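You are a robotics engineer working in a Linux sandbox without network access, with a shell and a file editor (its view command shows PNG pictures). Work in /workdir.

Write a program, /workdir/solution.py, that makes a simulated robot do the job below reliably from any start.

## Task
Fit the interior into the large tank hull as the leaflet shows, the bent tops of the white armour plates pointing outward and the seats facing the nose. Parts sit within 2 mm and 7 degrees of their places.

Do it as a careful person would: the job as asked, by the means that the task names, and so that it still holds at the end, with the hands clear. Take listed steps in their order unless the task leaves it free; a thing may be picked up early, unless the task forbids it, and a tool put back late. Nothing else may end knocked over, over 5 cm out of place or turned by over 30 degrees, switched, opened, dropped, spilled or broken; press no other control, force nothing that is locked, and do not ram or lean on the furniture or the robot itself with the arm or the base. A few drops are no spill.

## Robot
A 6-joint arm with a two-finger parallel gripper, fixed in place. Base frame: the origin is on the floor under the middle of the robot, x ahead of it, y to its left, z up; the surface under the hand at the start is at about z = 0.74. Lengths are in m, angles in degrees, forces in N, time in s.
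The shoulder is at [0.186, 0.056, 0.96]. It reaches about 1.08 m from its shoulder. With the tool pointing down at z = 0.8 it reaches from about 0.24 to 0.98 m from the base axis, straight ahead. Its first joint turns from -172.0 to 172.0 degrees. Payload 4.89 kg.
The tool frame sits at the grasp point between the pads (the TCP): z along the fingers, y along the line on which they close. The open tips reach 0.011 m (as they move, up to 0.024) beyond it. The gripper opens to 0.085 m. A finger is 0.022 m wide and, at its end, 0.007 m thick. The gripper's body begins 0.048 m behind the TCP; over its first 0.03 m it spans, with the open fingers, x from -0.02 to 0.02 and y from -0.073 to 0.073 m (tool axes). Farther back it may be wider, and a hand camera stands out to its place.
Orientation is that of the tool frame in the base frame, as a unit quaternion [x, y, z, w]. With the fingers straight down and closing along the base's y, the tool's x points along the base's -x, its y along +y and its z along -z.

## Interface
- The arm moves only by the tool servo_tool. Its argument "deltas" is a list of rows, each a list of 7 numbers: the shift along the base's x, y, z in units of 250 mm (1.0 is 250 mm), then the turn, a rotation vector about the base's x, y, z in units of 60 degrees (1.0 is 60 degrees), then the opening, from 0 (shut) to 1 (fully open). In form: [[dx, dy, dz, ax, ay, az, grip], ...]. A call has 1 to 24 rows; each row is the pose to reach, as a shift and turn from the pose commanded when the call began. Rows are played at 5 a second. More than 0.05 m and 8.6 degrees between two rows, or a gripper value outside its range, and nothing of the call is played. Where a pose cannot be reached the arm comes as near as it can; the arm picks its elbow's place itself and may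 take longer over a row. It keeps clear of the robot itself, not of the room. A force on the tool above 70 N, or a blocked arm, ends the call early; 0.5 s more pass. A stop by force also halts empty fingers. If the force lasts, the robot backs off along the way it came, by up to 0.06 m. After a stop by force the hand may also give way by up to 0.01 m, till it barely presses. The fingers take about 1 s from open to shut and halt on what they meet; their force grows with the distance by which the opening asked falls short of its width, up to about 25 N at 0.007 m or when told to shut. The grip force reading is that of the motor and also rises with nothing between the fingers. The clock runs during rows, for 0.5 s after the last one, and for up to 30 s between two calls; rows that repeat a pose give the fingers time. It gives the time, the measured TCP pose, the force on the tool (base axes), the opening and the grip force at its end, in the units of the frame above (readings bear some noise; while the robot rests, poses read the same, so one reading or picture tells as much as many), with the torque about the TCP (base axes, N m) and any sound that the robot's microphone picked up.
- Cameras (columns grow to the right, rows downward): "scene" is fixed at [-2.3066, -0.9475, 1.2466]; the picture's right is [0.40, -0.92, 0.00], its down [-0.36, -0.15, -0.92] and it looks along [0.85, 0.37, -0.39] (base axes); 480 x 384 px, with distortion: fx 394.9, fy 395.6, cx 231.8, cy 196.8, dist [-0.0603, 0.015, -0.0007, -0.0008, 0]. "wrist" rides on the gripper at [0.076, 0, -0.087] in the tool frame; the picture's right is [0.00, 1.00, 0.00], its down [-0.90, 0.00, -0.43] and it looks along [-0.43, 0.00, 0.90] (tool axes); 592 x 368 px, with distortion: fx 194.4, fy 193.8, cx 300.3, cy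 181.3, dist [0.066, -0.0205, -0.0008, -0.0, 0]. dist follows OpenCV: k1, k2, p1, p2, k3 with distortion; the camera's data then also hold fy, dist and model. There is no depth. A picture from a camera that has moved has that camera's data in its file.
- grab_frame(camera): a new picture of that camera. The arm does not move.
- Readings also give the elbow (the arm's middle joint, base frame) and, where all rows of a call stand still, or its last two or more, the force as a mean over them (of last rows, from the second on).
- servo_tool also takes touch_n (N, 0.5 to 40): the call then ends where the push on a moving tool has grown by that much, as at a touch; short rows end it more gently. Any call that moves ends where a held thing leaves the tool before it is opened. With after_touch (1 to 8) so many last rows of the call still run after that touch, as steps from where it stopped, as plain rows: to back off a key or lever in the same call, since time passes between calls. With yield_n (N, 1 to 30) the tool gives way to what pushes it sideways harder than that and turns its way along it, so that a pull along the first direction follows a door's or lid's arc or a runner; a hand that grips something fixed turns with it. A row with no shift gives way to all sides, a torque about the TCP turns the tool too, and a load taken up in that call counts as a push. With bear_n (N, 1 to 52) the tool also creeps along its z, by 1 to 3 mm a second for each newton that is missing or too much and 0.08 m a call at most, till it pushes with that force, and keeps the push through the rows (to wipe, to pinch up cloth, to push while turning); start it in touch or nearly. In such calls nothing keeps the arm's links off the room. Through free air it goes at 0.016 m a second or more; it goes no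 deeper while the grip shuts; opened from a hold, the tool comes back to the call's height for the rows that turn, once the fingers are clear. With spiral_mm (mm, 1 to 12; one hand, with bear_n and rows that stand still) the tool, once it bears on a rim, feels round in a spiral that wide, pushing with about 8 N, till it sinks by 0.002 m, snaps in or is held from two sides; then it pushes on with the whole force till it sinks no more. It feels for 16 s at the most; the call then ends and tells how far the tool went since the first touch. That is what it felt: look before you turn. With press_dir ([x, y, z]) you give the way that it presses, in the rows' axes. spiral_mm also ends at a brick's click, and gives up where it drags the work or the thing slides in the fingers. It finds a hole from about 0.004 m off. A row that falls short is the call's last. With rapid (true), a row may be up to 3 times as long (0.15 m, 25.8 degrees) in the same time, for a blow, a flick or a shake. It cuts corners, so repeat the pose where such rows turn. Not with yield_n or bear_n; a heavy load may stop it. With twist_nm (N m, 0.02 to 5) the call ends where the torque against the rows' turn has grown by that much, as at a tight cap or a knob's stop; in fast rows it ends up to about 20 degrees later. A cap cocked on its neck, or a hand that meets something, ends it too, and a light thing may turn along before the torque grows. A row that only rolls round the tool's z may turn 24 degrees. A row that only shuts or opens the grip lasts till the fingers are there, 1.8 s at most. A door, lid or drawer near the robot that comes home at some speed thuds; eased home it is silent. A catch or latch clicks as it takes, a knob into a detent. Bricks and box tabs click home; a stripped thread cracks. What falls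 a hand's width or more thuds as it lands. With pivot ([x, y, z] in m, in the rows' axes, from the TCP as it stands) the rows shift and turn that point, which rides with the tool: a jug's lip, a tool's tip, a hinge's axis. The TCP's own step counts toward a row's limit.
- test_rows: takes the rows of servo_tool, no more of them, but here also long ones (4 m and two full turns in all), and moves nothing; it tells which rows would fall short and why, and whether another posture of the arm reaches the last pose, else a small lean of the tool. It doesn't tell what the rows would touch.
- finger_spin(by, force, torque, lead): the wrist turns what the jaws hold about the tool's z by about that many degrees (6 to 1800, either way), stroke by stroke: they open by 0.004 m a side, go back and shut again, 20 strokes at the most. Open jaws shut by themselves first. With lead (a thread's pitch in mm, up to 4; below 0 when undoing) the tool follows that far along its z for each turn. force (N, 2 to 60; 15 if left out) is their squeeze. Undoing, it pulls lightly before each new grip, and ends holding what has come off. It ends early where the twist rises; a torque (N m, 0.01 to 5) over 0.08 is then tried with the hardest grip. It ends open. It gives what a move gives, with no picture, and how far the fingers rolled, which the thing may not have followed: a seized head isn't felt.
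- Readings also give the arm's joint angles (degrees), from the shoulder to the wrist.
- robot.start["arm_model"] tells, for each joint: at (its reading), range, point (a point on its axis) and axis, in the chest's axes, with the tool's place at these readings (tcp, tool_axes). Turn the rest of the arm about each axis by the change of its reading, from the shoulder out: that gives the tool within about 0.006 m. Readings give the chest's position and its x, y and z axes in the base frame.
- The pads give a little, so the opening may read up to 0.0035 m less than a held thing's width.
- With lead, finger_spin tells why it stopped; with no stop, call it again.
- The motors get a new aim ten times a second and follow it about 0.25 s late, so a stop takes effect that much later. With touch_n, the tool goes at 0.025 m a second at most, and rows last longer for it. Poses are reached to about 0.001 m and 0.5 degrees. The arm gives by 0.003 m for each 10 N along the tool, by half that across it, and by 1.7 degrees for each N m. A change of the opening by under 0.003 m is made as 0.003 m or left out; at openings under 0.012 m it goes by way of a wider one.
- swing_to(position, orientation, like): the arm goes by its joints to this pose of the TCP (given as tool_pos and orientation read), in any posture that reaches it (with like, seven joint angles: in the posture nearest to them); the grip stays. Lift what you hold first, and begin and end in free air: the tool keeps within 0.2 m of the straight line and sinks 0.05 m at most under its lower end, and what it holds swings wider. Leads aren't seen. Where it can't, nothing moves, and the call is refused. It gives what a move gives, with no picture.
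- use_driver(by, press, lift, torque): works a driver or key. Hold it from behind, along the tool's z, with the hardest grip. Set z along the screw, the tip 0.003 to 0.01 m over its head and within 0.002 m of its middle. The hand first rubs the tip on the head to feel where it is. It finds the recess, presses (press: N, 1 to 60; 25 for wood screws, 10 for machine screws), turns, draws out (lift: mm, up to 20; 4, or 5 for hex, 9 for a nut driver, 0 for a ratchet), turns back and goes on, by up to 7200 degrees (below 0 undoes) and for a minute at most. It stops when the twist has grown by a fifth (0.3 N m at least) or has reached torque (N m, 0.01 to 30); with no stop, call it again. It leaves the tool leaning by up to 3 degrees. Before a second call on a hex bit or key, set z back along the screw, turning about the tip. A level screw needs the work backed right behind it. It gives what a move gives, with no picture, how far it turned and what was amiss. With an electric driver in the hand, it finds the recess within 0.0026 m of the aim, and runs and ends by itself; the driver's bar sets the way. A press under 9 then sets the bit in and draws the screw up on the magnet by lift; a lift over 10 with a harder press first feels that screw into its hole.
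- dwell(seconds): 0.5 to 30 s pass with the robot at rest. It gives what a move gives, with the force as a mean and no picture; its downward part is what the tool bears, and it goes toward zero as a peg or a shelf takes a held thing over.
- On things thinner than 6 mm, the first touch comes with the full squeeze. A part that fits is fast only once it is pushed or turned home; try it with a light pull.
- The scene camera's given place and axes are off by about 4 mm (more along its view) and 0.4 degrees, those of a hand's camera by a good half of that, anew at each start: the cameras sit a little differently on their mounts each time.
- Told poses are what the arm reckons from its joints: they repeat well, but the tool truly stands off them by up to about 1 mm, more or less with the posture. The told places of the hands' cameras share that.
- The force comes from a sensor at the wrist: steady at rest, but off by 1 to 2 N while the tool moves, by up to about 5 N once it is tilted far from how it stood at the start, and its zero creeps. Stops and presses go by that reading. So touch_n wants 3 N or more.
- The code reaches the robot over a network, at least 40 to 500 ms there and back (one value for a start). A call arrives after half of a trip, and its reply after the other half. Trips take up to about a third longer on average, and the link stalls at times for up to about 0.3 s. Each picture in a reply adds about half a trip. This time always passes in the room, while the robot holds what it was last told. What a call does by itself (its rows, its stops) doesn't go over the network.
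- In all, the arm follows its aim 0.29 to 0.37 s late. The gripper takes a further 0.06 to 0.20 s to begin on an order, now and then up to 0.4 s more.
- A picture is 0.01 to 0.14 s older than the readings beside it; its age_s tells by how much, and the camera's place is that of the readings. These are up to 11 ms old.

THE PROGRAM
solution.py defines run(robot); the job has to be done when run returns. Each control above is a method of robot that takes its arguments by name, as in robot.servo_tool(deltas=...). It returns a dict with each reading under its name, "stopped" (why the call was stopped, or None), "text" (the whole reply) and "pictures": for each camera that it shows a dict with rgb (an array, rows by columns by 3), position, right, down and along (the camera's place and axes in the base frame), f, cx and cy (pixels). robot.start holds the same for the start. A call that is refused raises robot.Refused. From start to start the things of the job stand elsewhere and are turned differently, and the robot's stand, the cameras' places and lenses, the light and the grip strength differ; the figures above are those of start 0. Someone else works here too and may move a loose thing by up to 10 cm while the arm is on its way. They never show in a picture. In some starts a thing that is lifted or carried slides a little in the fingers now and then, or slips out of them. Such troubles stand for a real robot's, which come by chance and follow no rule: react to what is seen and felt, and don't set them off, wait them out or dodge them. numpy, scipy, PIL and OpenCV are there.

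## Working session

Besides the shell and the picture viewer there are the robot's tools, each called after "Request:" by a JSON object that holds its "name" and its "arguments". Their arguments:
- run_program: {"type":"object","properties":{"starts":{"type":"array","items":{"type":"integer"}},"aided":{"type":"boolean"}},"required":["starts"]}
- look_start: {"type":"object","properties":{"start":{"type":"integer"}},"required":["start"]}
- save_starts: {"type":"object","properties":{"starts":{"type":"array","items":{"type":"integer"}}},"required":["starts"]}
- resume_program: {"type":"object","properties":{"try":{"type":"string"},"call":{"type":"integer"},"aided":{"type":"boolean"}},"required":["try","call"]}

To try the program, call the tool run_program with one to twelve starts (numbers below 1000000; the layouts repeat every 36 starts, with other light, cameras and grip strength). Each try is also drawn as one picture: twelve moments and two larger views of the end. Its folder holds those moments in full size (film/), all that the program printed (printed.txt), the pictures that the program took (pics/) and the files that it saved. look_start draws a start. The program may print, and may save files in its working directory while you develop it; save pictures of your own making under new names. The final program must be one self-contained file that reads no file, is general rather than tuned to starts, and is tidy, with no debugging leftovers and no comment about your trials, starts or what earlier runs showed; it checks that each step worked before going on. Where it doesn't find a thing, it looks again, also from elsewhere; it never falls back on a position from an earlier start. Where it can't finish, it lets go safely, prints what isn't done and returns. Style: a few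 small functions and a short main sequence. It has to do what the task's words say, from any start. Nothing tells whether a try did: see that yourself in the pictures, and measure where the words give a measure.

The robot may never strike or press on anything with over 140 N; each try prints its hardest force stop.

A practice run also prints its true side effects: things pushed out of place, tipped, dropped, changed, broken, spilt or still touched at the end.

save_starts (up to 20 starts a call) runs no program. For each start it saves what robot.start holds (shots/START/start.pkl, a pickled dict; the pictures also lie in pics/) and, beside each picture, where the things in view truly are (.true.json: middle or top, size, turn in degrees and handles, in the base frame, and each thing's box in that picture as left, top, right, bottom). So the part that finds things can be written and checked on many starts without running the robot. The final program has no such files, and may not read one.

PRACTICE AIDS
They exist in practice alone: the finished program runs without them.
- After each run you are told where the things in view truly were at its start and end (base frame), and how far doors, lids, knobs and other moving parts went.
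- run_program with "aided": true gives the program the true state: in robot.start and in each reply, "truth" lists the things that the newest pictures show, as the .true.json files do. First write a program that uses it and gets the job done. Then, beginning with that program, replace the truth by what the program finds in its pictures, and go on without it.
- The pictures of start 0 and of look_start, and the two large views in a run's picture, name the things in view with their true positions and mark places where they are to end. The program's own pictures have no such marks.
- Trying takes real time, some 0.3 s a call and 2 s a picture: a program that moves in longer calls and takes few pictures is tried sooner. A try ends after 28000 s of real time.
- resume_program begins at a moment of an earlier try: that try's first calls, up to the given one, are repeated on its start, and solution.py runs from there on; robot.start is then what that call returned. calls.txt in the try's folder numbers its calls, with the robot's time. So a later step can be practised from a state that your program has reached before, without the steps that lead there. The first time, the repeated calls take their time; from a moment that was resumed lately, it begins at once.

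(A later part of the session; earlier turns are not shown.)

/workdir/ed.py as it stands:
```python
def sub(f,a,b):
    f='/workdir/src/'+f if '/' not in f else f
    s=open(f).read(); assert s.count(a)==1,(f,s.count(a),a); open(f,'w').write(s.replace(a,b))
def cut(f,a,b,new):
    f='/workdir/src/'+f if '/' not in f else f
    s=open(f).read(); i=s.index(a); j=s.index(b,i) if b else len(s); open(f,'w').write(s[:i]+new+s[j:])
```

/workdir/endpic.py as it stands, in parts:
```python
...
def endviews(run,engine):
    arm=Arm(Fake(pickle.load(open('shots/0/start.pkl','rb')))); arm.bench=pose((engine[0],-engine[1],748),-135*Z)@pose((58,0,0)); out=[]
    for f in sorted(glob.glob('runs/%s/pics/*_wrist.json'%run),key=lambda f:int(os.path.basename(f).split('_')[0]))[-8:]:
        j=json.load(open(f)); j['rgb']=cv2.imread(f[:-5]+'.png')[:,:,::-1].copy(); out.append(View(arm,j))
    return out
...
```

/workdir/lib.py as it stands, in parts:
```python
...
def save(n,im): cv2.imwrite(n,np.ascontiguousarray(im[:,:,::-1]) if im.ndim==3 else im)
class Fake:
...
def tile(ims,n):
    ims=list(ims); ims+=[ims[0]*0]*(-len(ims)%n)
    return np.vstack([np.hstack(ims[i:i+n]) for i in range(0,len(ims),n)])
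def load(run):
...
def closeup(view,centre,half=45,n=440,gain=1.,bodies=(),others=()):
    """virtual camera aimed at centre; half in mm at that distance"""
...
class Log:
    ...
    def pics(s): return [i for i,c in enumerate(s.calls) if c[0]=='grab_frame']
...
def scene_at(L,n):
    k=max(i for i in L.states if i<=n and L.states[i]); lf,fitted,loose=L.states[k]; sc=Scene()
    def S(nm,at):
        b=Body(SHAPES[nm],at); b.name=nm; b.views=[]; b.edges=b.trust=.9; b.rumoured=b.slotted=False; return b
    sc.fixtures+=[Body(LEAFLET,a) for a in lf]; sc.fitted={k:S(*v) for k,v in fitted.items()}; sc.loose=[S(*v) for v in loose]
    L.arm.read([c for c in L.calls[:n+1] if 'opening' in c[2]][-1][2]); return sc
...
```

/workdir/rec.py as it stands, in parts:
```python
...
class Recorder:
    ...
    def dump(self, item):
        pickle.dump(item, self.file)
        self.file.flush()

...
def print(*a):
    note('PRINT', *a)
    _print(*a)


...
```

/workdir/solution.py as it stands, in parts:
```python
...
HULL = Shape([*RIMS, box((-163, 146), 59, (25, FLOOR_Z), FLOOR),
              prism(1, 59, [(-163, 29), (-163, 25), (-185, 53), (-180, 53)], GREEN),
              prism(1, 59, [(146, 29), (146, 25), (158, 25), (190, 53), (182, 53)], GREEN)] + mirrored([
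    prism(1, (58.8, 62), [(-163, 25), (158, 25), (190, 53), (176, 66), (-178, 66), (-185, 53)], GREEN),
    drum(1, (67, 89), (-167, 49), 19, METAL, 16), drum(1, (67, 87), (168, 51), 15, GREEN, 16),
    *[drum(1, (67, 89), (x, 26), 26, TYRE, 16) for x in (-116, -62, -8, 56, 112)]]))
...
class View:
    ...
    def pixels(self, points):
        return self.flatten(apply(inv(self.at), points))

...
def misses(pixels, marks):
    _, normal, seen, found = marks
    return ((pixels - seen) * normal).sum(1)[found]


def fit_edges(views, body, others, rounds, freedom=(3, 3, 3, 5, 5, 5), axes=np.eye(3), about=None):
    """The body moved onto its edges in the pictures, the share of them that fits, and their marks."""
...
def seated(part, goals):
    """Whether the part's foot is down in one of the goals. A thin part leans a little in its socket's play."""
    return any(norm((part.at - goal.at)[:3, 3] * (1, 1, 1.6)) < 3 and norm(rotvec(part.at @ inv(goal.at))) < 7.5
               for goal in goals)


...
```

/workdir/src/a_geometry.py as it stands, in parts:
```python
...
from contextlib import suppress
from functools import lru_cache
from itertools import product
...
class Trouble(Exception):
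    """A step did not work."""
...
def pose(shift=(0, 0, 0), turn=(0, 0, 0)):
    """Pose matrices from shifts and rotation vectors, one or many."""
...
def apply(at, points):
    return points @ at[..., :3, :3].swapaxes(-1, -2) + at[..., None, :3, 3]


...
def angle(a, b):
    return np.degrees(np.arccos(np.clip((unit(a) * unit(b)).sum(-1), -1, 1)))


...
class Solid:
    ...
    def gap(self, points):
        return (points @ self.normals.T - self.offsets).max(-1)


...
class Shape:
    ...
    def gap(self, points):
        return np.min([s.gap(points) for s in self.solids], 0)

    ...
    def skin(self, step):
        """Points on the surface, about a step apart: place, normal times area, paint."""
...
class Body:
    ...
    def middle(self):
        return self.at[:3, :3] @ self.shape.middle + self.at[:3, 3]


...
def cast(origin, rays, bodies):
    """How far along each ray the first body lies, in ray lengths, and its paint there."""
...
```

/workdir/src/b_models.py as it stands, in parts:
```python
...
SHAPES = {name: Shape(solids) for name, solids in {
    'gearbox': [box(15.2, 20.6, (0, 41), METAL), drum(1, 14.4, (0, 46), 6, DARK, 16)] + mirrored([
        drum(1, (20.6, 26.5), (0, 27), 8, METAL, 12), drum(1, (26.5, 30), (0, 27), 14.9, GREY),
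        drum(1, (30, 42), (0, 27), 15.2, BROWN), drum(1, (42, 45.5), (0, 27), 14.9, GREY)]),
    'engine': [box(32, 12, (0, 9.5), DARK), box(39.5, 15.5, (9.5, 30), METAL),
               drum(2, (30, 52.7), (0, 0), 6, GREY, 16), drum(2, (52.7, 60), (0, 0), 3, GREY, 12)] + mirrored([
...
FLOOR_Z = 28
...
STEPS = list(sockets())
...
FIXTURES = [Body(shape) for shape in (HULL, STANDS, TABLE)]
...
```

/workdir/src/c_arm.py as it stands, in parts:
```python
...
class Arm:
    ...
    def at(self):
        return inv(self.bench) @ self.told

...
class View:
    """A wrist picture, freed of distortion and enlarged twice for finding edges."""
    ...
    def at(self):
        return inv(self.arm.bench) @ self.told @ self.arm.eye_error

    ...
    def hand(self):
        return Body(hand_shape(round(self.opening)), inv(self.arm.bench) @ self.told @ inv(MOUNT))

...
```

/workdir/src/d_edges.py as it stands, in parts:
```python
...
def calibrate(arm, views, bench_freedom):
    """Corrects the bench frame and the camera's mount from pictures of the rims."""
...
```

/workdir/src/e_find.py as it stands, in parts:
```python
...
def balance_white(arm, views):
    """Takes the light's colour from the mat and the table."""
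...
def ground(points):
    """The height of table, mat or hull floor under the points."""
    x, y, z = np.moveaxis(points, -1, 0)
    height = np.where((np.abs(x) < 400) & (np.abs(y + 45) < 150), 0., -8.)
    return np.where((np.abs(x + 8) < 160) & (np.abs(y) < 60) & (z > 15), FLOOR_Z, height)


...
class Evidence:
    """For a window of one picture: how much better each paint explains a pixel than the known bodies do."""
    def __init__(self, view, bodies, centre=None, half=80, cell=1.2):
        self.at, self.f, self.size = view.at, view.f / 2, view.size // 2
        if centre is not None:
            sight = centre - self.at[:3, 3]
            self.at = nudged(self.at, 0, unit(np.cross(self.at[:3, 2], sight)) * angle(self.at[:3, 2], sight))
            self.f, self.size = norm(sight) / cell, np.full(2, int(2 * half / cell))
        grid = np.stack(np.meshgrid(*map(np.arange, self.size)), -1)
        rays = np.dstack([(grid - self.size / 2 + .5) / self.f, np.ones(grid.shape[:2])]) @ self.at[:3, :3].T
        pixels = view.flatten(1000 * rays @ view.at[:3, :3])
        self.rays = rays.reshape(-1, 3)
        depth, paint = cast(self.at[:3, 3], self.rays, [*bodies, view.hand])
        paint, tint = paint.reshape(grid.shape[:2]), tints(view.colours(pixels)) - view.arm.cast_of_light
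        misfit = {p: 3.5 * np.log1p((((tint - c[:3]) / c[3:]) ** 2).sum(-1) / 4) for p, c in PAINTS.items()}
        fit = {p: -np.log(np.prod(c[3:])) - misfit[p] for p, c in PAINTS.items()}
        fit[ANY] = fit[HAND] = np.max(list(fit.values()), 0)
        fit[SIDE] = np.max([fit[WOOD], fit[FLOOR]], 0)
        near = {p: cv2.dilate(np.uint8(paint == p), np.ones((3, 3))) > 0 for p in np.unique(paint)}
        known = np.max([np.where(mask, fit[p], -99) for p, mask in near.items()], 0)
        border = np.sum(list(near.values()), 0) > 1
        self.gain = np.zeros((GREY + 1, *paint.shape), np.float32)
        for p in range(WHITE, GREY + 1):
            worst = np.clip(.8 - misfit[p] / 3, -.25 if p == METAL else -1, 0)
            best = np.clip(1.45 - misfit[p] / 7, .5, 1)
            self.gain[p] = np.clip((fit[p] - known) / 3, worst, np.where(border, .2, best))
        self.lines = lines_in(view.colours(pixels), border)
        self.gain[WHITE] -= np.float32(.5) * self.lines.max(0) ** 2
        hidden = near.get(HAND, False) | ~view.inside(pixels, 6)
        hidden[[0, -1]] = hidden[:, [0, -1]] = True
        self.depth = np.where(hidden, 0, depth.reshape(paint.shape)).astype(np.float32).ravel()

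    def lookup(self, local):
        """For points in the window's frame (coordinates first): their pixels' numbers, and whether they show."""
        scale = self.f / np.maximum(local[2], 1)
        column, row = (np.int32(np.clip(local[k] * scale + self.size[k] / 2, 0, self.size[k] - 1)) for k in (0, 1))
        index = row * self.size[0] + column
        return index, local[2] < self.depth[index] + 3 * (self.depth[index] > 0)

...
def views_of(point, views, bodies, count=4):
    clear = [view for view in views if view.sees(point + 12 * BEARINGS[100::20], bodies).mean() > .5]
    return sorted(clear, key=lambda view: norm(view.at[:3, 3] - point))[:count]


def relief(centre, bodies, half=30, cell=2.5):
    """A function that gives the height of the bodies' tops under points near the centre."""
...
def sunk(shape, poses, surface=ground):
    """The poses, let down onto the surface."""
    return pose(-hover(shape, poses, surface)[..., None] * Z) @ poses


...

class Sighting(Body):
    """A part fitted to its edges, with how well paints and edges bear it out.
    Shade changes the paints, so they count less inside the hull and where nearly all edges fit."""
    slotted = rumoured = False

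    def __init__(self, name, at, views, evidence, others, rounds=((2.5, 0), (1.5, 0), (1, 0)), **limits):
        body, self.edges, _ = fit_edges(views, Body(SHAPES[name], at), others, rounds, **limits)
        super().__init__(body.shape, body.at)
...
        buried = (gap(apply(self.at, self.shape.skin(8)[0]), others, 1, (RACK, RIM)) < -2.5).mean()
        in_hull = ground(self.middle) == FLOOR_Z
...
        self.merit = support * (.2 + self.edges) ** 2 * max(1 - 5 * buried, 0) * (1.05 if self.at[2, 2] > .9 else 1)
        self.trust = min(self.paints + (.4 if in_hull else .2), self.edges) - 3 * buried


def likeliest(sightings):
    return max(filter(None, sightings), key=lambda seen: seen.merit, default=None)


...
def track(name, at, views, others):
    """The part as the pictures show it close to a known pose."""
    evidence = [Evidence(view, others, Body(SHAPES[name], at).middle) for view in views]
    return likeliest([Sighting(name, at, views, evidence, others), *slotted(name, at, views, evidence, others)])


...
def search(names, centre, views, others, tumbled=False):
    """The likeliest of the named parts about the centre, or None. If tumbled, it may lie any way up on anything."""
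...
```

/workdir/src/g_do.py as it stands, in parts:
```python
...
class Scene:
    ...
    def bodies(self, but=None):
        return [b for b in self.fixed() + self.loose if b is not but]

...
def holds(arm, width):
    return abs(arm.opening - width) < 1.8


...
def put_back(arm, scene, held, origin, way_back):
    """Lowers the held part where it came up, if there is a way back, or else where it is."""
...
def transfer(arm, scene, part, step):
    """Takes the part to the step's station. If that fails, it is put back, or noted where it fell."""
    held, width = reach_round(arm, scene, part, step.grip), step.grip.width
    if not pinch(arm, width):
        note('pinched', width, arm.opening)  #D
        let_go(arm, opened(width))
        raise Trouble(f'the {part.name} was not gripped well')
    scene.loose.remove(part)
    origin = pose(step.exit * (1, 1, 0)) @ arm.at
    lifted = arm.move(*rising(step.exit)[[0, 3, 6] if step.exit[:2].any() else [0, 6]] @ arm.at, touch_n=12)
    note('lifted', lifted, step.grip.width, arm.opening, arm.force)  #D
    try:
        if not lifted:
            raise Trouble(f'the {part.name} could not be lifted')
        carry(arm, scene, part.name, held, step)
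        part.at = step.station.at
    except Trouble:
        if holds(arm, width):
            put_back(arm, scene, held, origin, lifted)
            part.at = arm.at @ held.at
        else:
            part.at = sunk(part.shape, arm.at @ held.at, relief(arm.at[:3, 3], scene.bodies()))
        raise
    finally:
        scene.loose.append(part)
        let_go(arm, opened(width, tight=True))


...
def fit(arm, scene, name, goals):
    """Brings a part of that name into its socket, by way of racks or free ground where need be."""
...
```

View /workdir/v/a.png

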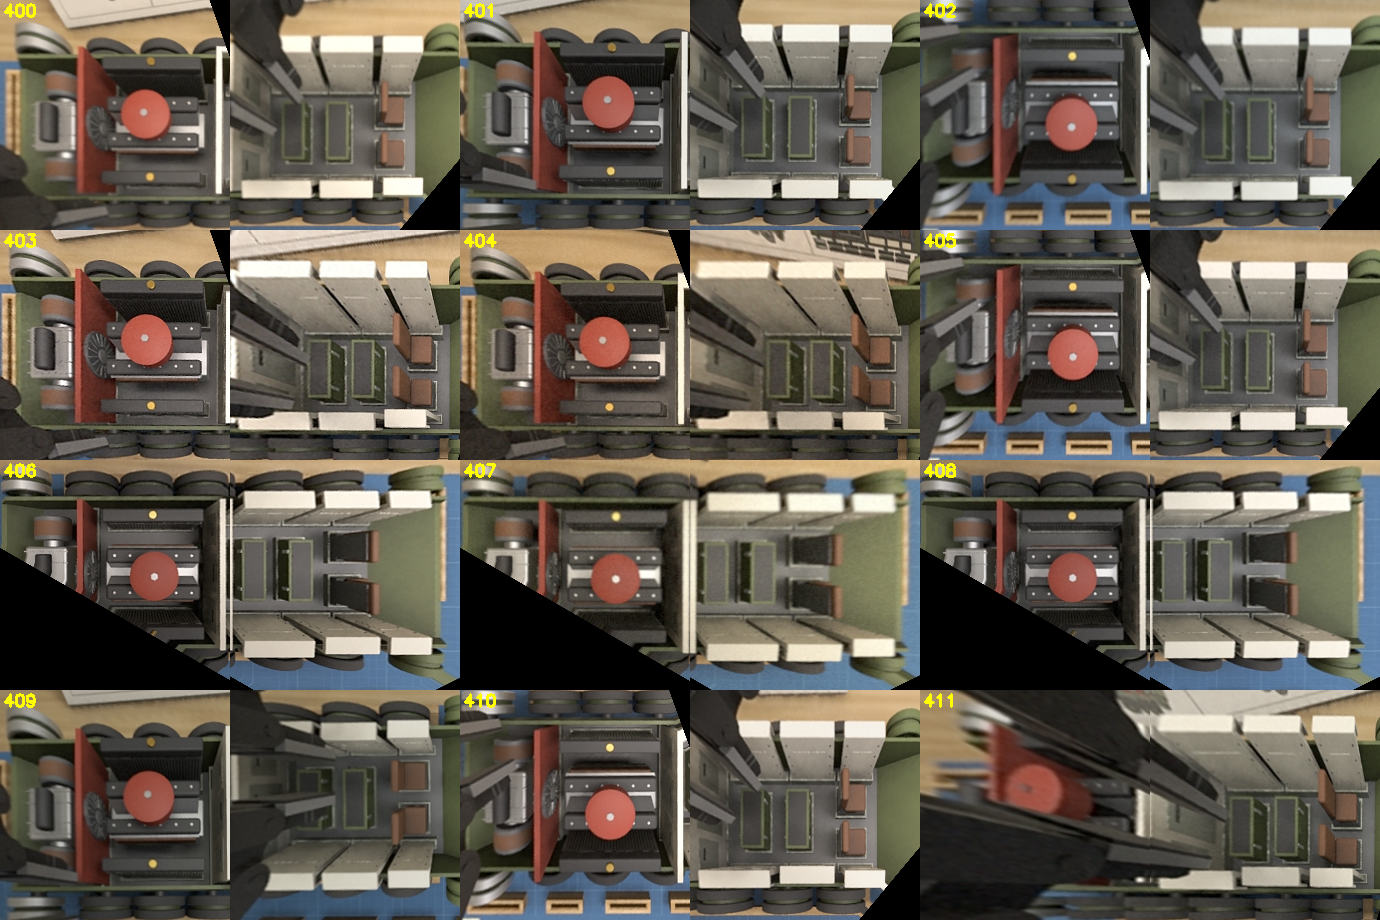

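```bash
cd /workdir && python3 -c "
import json; print(list(json.load(open('runs/030_start403/pics/'+sorted(__import__('os').listdir('runs/030_start403/pics'))[20].replace('.png','.json')))))"; cat runs/030_start403/printed.txt; cat > inc.py <<'E'
from lib import *
import re
def incidents(run):
    """pictures taken at the standoff that are not followed by an in-hand picture"""
    calls=[l.split() for l in open('runs/%s/calls.txt'%run) if l[0].isdigit()]; idx=[i for i,c in enumerate(calls) if c[3]=='grab_frame']
    gaps=[b-a-1 for a,b in zip(idx,idx[1:])]
    return calls,idx,gaps
if __name__=='__main__':
    for s in sys.argv[1:]:
        calls,idx,gaps=incidents(s); print(s,''.join(str(g) if g<10 else '(%d)'%g for g in gaps))
E
python3 inc.py 030_start403 030_start405 030_start408 030_start409 030_start410
```

```text
['position', 'right', 'down', 'along', 'f', 'cx', 'cy', 'fy', 'dist', 'model', 'age_s']
the arm was stopped on its way
the engine was not gripped well
the medium plate could not be lifted
All parts are fitted.
030_start403 2221112111231111121111561111811111161111121123111112111111116711115611126711116611115611115611125611116611116711115711115711116611571111661156126611115(12)1111661266117115711126611571111111
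030_start405 22211121112311111211115611117115711125711116(13)11116611125(20)11136(19)11116(18)11126(19)111256111157111156111156111266115(13)1111661157111156111111112671267111166115(19)1111111
030_start408 11121112311111211115611115611115611115611115711116(10)11116125611116711115611115(13)1111561111571111561157115611115612671166111257111166115711561111811125(10)11571111111
030_start409 1112111231111121111811121111116611116612671112125(19)11115611116(13)11116611135711115611115611115611126(37)116(19)111157111157111267116(12)1112671166111256111167115711126711571111111
030_start410 11121112131111211115611115611125611126611116711125711115(16)11115711125611116611115611115(13)1112661267116(29)111166115(13)11125(12)121166115(19)111166115(13)1111111
```

```bash
cd /workdir && cat > inc2.py <<'E'
from inc import *
ims=[]
for s in sys.argv[1:]:
    calls,idx,gaps=incidents(s); pics=sorted(glob.glob('runs/%s/pics/*_wrist.png'%s),key=lambda f:int(os.path.basename(f).split('_')[0]))[1:]
    assert len(pics)==len(idx),(len(pics),len(idx))
    for k,g in enumerate(gaps):
        if g>=5 and gaps[k-1]<5 and gaps[k+1]<5:
            print(s,calls[idx[k]][:2],g,[round(float(b[1])-float(a[1]),1) for a,b in zip(calls[idx[k]:idx[k+1]],calls[idx[k]+1:idx[k+1]+1])])
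            im=np.vstack([cv2.resize(cv2.imread(pics[j])[:300,146:446,::-1],(190,190),interpolation=cv2.INTER_AREA) for j in (k-1,k,k+1,k+2)]).copy()
            cv2.putText(im,'%s c%s n%d'%(s[-3:],calls[idx[k]][0],g),(3,16),0,.5,(255,255,0),2); ims.append(im)
save('v/a.png',np.hstack(ims))
E
python3 inc2.py 030_start403 030_start405 030_start408 030_start409
```

```text
030_start403 ['76', '210.5'] 8 [3.1, 1.2, 5.7, 1.9, 2.9, 1.2, 2.2, 4.0, 0.2]
030_start403 ['97', '314.9'] 6 [3.0, 1.6, 1.2, 1.2, 2.1, 3.1, 0.2]
030_start403 ['562', '1543.8'] 7 [3.1, 1.1, 5.8, 2.2, 1.2, 2.2, 2.7, 0.2]
030_start405 ['76', '236.1'] 7 [3.5, 1.5, 1.5, 2.6, 1.7, 2.6, 3.1, 0.4]
030_start408 ['178', '422.4'] 6 [3.0, 1.3, 1.7, 1.4, 2.3, 3.1, 0.3]
030_start408 ['521', '1250.8'] 8 [3.0, 1.3, 1.3, 2.0, 2.6, 1.3, 2.2, 2.7, 0.3]
030_start409 ['46', '161.0'] 8 [3.4, 1.4, 1.5, 2.2, 2.0, 1.4, 2.4, 2.8, 0.3]
```

View /workdir/v/a.png

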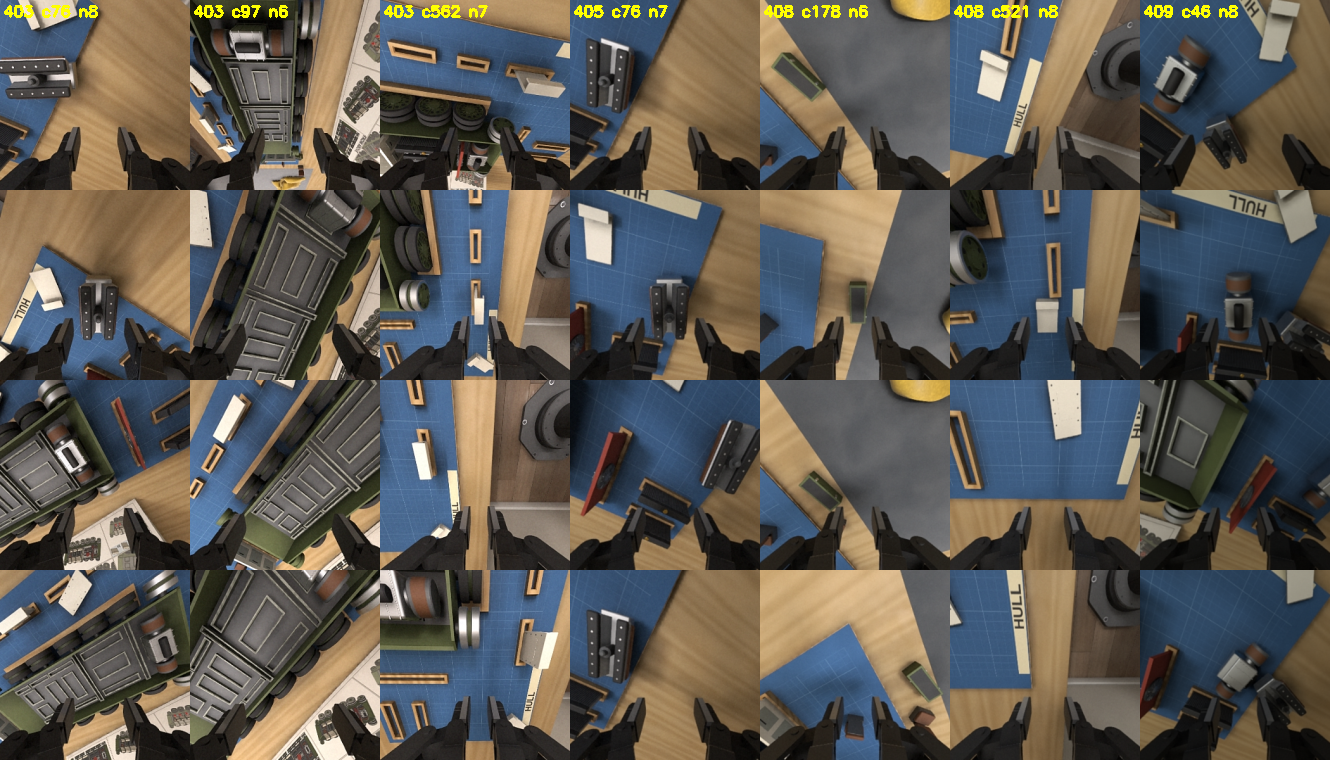

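```bash
cd /workdir && cat > off.py <<'E'
from inc import *
def offline(run,engine,openings={}):
    calls,idx,gaps=incidents(run); pics=sorted(glob.glob('runs/%s/pics/*_wrist.png'%run),key=lambda f:int(os.path.basename(f).split('_')[0]))[1:]
    arm=Arm(Fake(pickle.load(open('shots/0/start.pkl','rb')))); arm.bench=pose((engine[0],-engine[1],748),-135*Z)@pose((58,0,0))
    def view(n,opening=85):
        f=pics[[int(calls[i][0]) for i in idx].index(n)]; j=json.load(open(f[:-4]+'.json')); j['rgb']=cv2.imread(f)[:,:,::-1].copy(); arm.opening=opening; return View(arm,j)
    ns=[int(calls[i][0]) for i in idx]; vs=[view(n) for n in ns[:18]]
    calibrate(arm,vs,(5,5,1.5,2)); calibrate(arm,vs,(5,5,1.5,2)); balance_white(arm,vs[-12:])
    return arm,ns,view
def show(p): return p and '<%s %s t%.0f y%.0f p%.2f e%.2f tr%.2f%s>'%(p.name,p.middle.round(1),angle(p.at[:3,2],Z),np.degrees(np.arctan2(p.at[1,0],p.at[0,0])),p.paints,p.edges,p.trust,'S'*p.slotted)
E
cat > t1.py <<'E'
from off import *
arm,ns,view=offline('030_start403',(487,545))
print([n for n in ns if 70<n<125])
vs=[view(n,51) for n in ns if 76<n<97]
spot=np.mean([apply(v.at,np.array([(-70,-45,155),(70,-45,155)])) for v in vs[:2]],(0,1)); print(spot)
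others=[*FIXTURES,Body(SHAPES['gearbox'],STEPS[0][1][0].at)]
v=view(97,54); print('tool',v.hand.at[:3,3],v.hand.at[:3,2])
for k in (2,4,6):
    for c in (spot,v.hand.at[:3,3]+60*v.hand.at[:3,2]):
        s=search(['engine'],c,vs[:k],others,k>2); print(k,show(s))
print(show(track('engine',STEPS[1][1][0].at,vs[:2],others)),show(track('engine',STEPS[1][1][0].at,vs,others)))
save('v/a.png',tile([closeup(w,s.middle,70,300,1.3,[s],others) for w in vs[-3:]+[v]],4))
E
python3 t1.py
```

```text
[72, 74, 76, 85, 87, 89, 91, 93, 95, 97, 104, 106, 108, 110, 112, 114, 117, 119, 121, 124]
[-119.25  -17.75  108.34]
tool [ 11.53 -12.52 111.02] [-0.3   0.2  -0.93]
2 <engine [-129.5  -11.2   60.3] t11 y-83 p0.34 e0.46 tr0.22>
2 <engine [-4.1 -7.6 66.9] t24 y95 p0.34 e0.56 tr0.56>
4 <engine [-74.8 -25.2  53.1] t74 y-0 p0.27 e0.51 tr0.51>
4 <engine [-0.2 -3.6 62.4] t5 y89 p0.30 e0.63 tr0.63>
6 <engine [-80.6 -26.5  57.8] t63 y-177 p0.28 e0.48 tr0.48>
6 <engine [-0.8 -4.3 60.5] t14 y89 p0.30 e0.63 tr0.63>
<engine [-55.9   0.8  54.1] t4 y-0 p0.32 e0.48 tr0.48> <engine [-57.3  -0.4  57.2] t0 y-0 p0.32 e0.50 tr0.60S>
```

View /workdir/v/a.png

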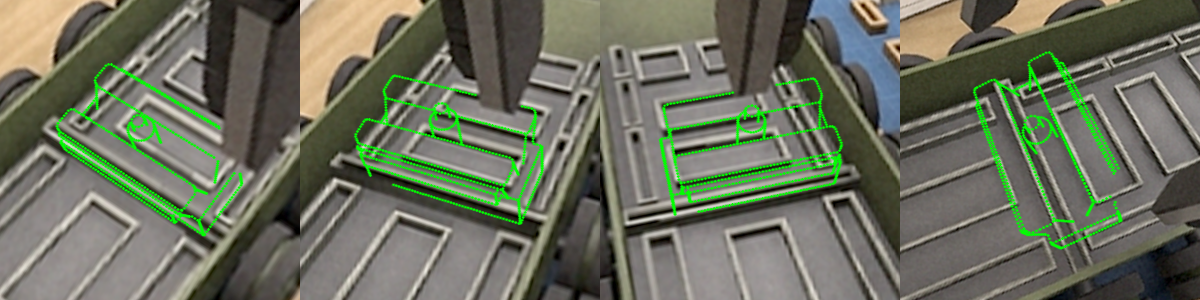

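```bash
cd /workdir && cp solution.py solution_030.py && cp -r src src_030 && python3 - <<'E'
from ed import *
sub('a_geometry.py','from functools import lru_cache','from functools import cached_property, lru_cache')
sub('e_find.py','''        self.at, self.f, self.size = view.at, view.f / 2, view.size // 2
''','''        self.view, self.bodies, self.at, self.f, self.size = view, bodies, view.at, view.f / 2, view.size // 2
''')
sub('e_find.py','''    def lookup(self, local):''','''    @cached_property
    def rims(self):
        """The points of the hull's rims that the known bodies leave open, and which of them the picture shows."""
        hull, _, (marks,) = fit_edges([self.view], Body(HULL), self.bodies, ((2, 1), (1, 0)), (1, 1, 1, .2, .2, .3))
        points, shown = marks[0], marks[3].copy()
        shown[shown] = np.abs(misses(self.view.pixels(apply(hull.at, points)), marks)) < .6
        return points, shown

    def rims_behind(self, body):
        """For each point of the rims that the body would hide, whether it shows all the same."""
        eye, (points, shown) = self.at[:3, 3], self.rims
        return shown[cast(eye, points - eye, [body])[0] < .98]

    def lookup(self, local):''')
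E
cat > t3.py <<'E'
from lib import *
res=[]
for run in sys.argv[1:]:
    L=Log(run); pics=L.pics(); seated=[(n,x[0]) for n,k,x in L.notes if k=='SEATED']
    for i,(n,(name,at)) in enumerate(seated):
        sc=scene_at(L,n); others=[*sc.fixtures,*[b for b in sc.fitted.values() if norm(b.at-at)>1e-6]]
        vs=[L.view(k) for k in [p for p in pics if p<=n][-2:]]
        def ghost(nm,at):
            s=track(nm,at,vs,others+extra); g=np.concatenate([Evidence(v,others+extra,s.middle).rims_behind(s) for v in vs]); return s.trust,g.mean() if len(g) else 0,len(g),s.edges
        extra=[]; res.append((name,1,*ghost(name,at)))
        extra=[Body(SHAPES[name],at)]
        for nm,a in [x[1] for x in seated[i+1:i+3]]:
            if len(views_of(Body(SHAPES[nm],a).middle,vs,others+extra))>1: res.append((nm,0,*ghost(nm,a)))
pickle.dump(res,open('ghost_%s.pk'%sys.argv[1][-3:],'wb'))
E
(python3 t3.py 027_start288 027_start294 027_start301 027_start303 027_start305 & python3 t3.py 027_start309 027_start312 027_start313 027_start314 027_start316; wait); cat > t4.py <<'E'
from lib import *
R=[r for f in glob.glob('ghost_*.pk') for r in pickle.load(open(f,'rb'))]
for nm in SHAPES:
    for real in (1,0):
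        a=np.array([r[2:] for r in R if r[0]==nm and r[1]==real])
        if len(a): print('%-16s'%nm,'real ' if real else 'empty',len(a),*[k+str(np.percentile(a[:,j],(0,50,100)).round(2)) for j,k in enumerate(('trust','ghost','n','edges'))])
E
python3 t4.py
```

```text
gearbox          real  10 trust[0.67 0.78 0.83] ghost[0.14 0.17 0.37] n[122.  125.5 144. ] edges[0.57 0.68 0.73]
engine           real  10 trust[0.74 0.93 0.97] ghost[0.09 0.23 0.32] n[256. 299. 341.] edges[0.64 0.83 0.87]
engine           empty 10 trust[0.29 0.36 0.44] ghost[0.62 0.95 1.  ] n[319. 329. 334.] edges[0.19 0.26 0.34]
air cleaner      real  10 trust[0.91 1.01 1.05] ghost[0.  0.5 1. ] n[0.  5.5 8. ] edges[0.81 0.91 0.95]
air cleaner      empty 20 trust[-0.13 -0.12 -0.03] ghost[0. 1. 1.] n[  0.   76.5 128. ] edges[0.2  0.28 0.34]
radiator         real  20 trust[0.71 0.86 0.91] ghost[0.01 0.05 0.1 ] n[114. 152. 156.] edges[0.61 0.76 0.81]
radiator         empty 33 trust[0.27 0.38 0.55] ghost[0.6  0.93 1.  ] n[ 32. 109. 126.] edges[0.26 0.36 0.48]
locker           real  20 trust[0.91 0.99 1.03] ghost[0.   0.04 0.23] n[54. 82. 92.] edges[0.81 0.89 0.93]
locker           empty 18 trust[0.28 0.4  0.49] ghost[0.52 0.98 1.  ] n[50.  62.5 78. ] edges[0.21 0.33 0.47]
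seat             real  20 trust[0.64 0.8  0.91] ghost[0.05 0.11 0.43] n[39. 44. 76.] edges[0.54 0.72 0.81]
seat             empty 38 trust[-0.03  0.2   0.37] ghost[0.34 0.97 1.  ] n[30.  50.5 66. ] edges[0.21 0.34 0.48]
fan bulkhead     real  10 trust[0.76 0.93 0.98] ghost[0.03 0.09 0.12] n[187.  190.5 197. ] edges[0.66 0.83 0.88]
fan bulkhead     empty 1 trust[0.14 0.14 0.14] ghost[0.74 0.74 0.74] n[96. 96. 96.] edges[0.32 0.32 0.32]
engine bulkhead  real  10 trust[0.72 0.83 0.95] ghost[0.02 0.06 0.11] n[237.  242.5 250. ] edges[0.67 0.82 0.88]
engine bulkhead  empty 2 trust[0.01 0.02 0.03] ghost[0.6  0.78 0.96] n[144.  206.5 269. ] edges[0.25 0.28 0.32]
long plate       real  20 trust[0.87 1.04 1.07] ghost[0.   0.05 0.25] n[104. 118. 122.] edges[0.84 0.94 0.97]
long plate       empty 30 trust[-0.58 -0.4   0.22] ghost[0.34 0.95 1.  ] n[ 46.  59. 125.] edges[0.26 0.38 0.59]
medium plate     real  20 trust[0.77 0.89 1.01] ghost[0.01 0.05 0.35] n[70. 75. 95.] edges[0.67 0.81 0.91]
medium plate     empty 29 trust[-0.59 -0.36  0.08] ghost[0.41 0.91 1.  ] n[47. 79. 97.] edges[0.28 0.35 0.53]
short plate      real  20 trust[0.75 0.89 1.02] ghost[0.   0.05 0.3 ] n[36. 63. 73.] edges[0.65 0.85 0.93]
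short plate      empty 25 trust[-0.52 -0.43 -0.26] ghost[0.2  0.68 1.  ] n[42. 57. 65.] edges[0.21 0.33 0.44]
```

```bash
cd /workdir && python3 - <<'E'
from ed import *
cut('e_find.py','class Sighting(Body):','def likeliest(','''def doubt_about(body, evidence, others):
    """What speaks against a body: that it cuts into others, or that rims show through it."""
    buried = gap(apply(body.at, body.shape.skin(8)[0]), others, 1, (RACK, RIM)) < -2.5
    rims = [shown for e in evidence if ground(body.middle) == FLOOR_Z for shown in e.rims_behind(body)]
    return 3 * buried.mean() + max(sum(rims) / (len(rims) + 10) - .4, 0)


class Sighting(Body):
    """A part fitted to its edges, with how well paints and edges bear it out.
    Shade changes the paints, so they count less inside the hull and where nearly all edges fit."""
    slotted = rumoured = False

    def __init__(self, name, at, views, evidence, others, rounds=((2.5, 0), (1.5, 0), (1, 0)), **limits):
        body, self.edges, _ = fit_edges(views, Body(SHAPES[name], at), others, rounds, **limits)
        super().__init__(body.shape, body.at)
        support, seen = np.mean([e.support(self.shape, self.at[None], 12) for e in evidence], 0)[:, 0]
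        doubt, in_hull = doubt_about(body, evidence, others), ground(self.middle) == FLOOR_Z
        support += .45 * seen * (in_hull and self.shape.solids[0].paint != WHITE)
        support = max(support, 2.5 * (self.edges - .7) * seen)
        self.name, self.views, self.paints = name, views, support / max(seen, self.shape.radius ** 2 / 5)
        self.merit = support * (.2 + self.edges) ** 2 * max(1 - doubt / .6, 0) * (1.05 if self.at[2, 2] > .9 else 1)
        self.trust = min(self.paints + (.4 if in_hull else .2), self.edges) - doubt


''')
E
sed -i '$d' t1.py; python3 t1.py; (python3 t3.py 027_start288 027_start294 027_start301 027_start303 027_start305 & python3 t3.py 027_start309 027_start312 027_start313 027_start314 027_start316; wait); python3 t4.py | cut -c1-52 | paste - - 
```

```text
[72, 74, 76, 85, 87, 89, 91, 93, 95, 97, 104, 106, 108, 110, 112, 114, 117, 119, 121, 124]
[-119.25  -17.75  108.34]
tool [ 11.53 -12.52 111.02] [-0.3   0.2  -0.93]
2 <engine [-134.3    7.6   48.4] t74 y-92 p0.21 e0.55 tr0.04>
2 <engine [ 4.8 -4.3 50. ] t71 y91 p0.32 e0.52 tr-0.06>
4 <engine [-71.9 -47.5  68. ] t14 y179 p0.27 e0.47 tr-0.05>
4 <engine [-0.2 -3.9 62.4] t5 y90 p0.30 e0.67 tr0.12>
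6 <engine [-96.7 -48.5  89.3] t16 y2 p0.27 e0.45 tr-0.05>
6 <engine [ 3.2  1.8 48.4] t73 y-84 p0.31 e0.57 tr0.07>
<engine [-55.9   0.8  54.1] t4 y-0 p0.32 e0.48 tr-0.09> <engine [-57.3  -0.4  57.2] t0 y-0 p0.32 e0.50 tr0.05S>
gearbox          real  10 trust[0.67 0.78 0.83] ghos	engine           real  10 trust[0.74 0.93 0.97] ghos
engine           empty 10 trust[-0.25 -0.16  0.16] g	air cleaner      real  10 trust[0.91 1.01 1.05] ghos
air cleaner      empty 20 trust[-0.65 -0.47 -0.12] g	radiator         real  20 trust[0.71 0.86 0.91] ghos
radiator         empty 33 trust[-0.23 -0.05  0.25] g	locker           real  20 trust[0.91 0.99 1.03] ghos
locker           empty 18 trust[-0.19 -0.01  0.39] g	seat             real  20 trust[0.64 0.8  0.91] ghos
seat             empty 38 trust[-0.35 -0.14  0.18] g	fan bulkhead     real  10 trust[0.76 0.93 0.98] ghos
fan bulkhead     empty 1 trust[-0.13 -0.13 -0.13] gh	engine bulkhead  real  10 trust[0.72 0.83 0.95] ghos
engine bulkhead  empty 2 trust[-0.49 -0.32 -0.15] gh	long plate       real  20 trust[0.87 1.04 1.07] ghos
long plate       empty 30 trust[-0.99 -0.74 -0.19] g	medium plate     real  20 trust[0.77 0.89 1.01] ghos
medium plate     empty 29 trust[-1.   -0.63 -0.32] g	short plate      real  20 trust[0.75 0.89 1.02] ghos
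short plate      empty 25 trust[-0.86 -0.56 -0.35] g	
```

```bash
cd /workdir && python3 - <<'E'
from ed import *
sub('g_do.py','''        if holds(arm, width):
            put_back(arm, scene, held, origin, lifted)
            part.at = arm.at @ held.at
        else:
            part.at = sunk(part.shape, arm.at @ held.at, relief(arm.at[:3, 3], scene.bodies()))
        raise
''','''        if not holds(arm, width):
            part.at = sunk(part.shape, arm.at @ held.at, relief(arm.at[:3, 3], scene.bodies()))
            raise Trouble(f'the {part.name} slipped out of the fingers') from None
        put_back(arm, scene, held, origin, lifted)
        part.at = arm.at @ held.at
        raise
''')
E
python3 final.py && cat > t5.py <<'E'
from lib import *
# edge cases of the new check: no rim in the picture, nothing behind the body
L=Log('027_start288'); sc=scene_at(L,600); b=Body(SHAPES['seat'],STEPS[7][1][0].at)
for n in L.pics()[::6]:
    v=L.view(n); e=Evidence(v,sc.bodies(),b.middle); print(len(e.rims[0]),len(e.rims_behind(b)),'%.2f'%doubt_about(b,[e],FIXTURES),end=' | ')
E
python3 t5.py
```

```text
once: ['run'] debug: 0 0 0 4 lines 1692 widest 120
long search 31
long find_parts 43
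long plan 31
714 1 0.00 | 168 0 0.00 | 519 0 0.00 | 0 0 0.00 | 0 0 0.00 | 197 2 0.00 | 0 0 0.00 | 0 0 0.00 | 26 0 0.00 | 0 0 0.00 | 0 0 0.00 | 0 0 0.00 | 0 0 0.00 | 13 0 0.00 | 0 0 0.00 | 0 0 0.00 | 570 0 0.00 | 9 0 0.00 | 308 1 0.00 | 474 0 0.00 | 0 0 0.00 | 77 0 0.00 | 383 1 0.00 | 413 0 0.00 | 374 1 0.00 | 303 2 0.00 | 
```

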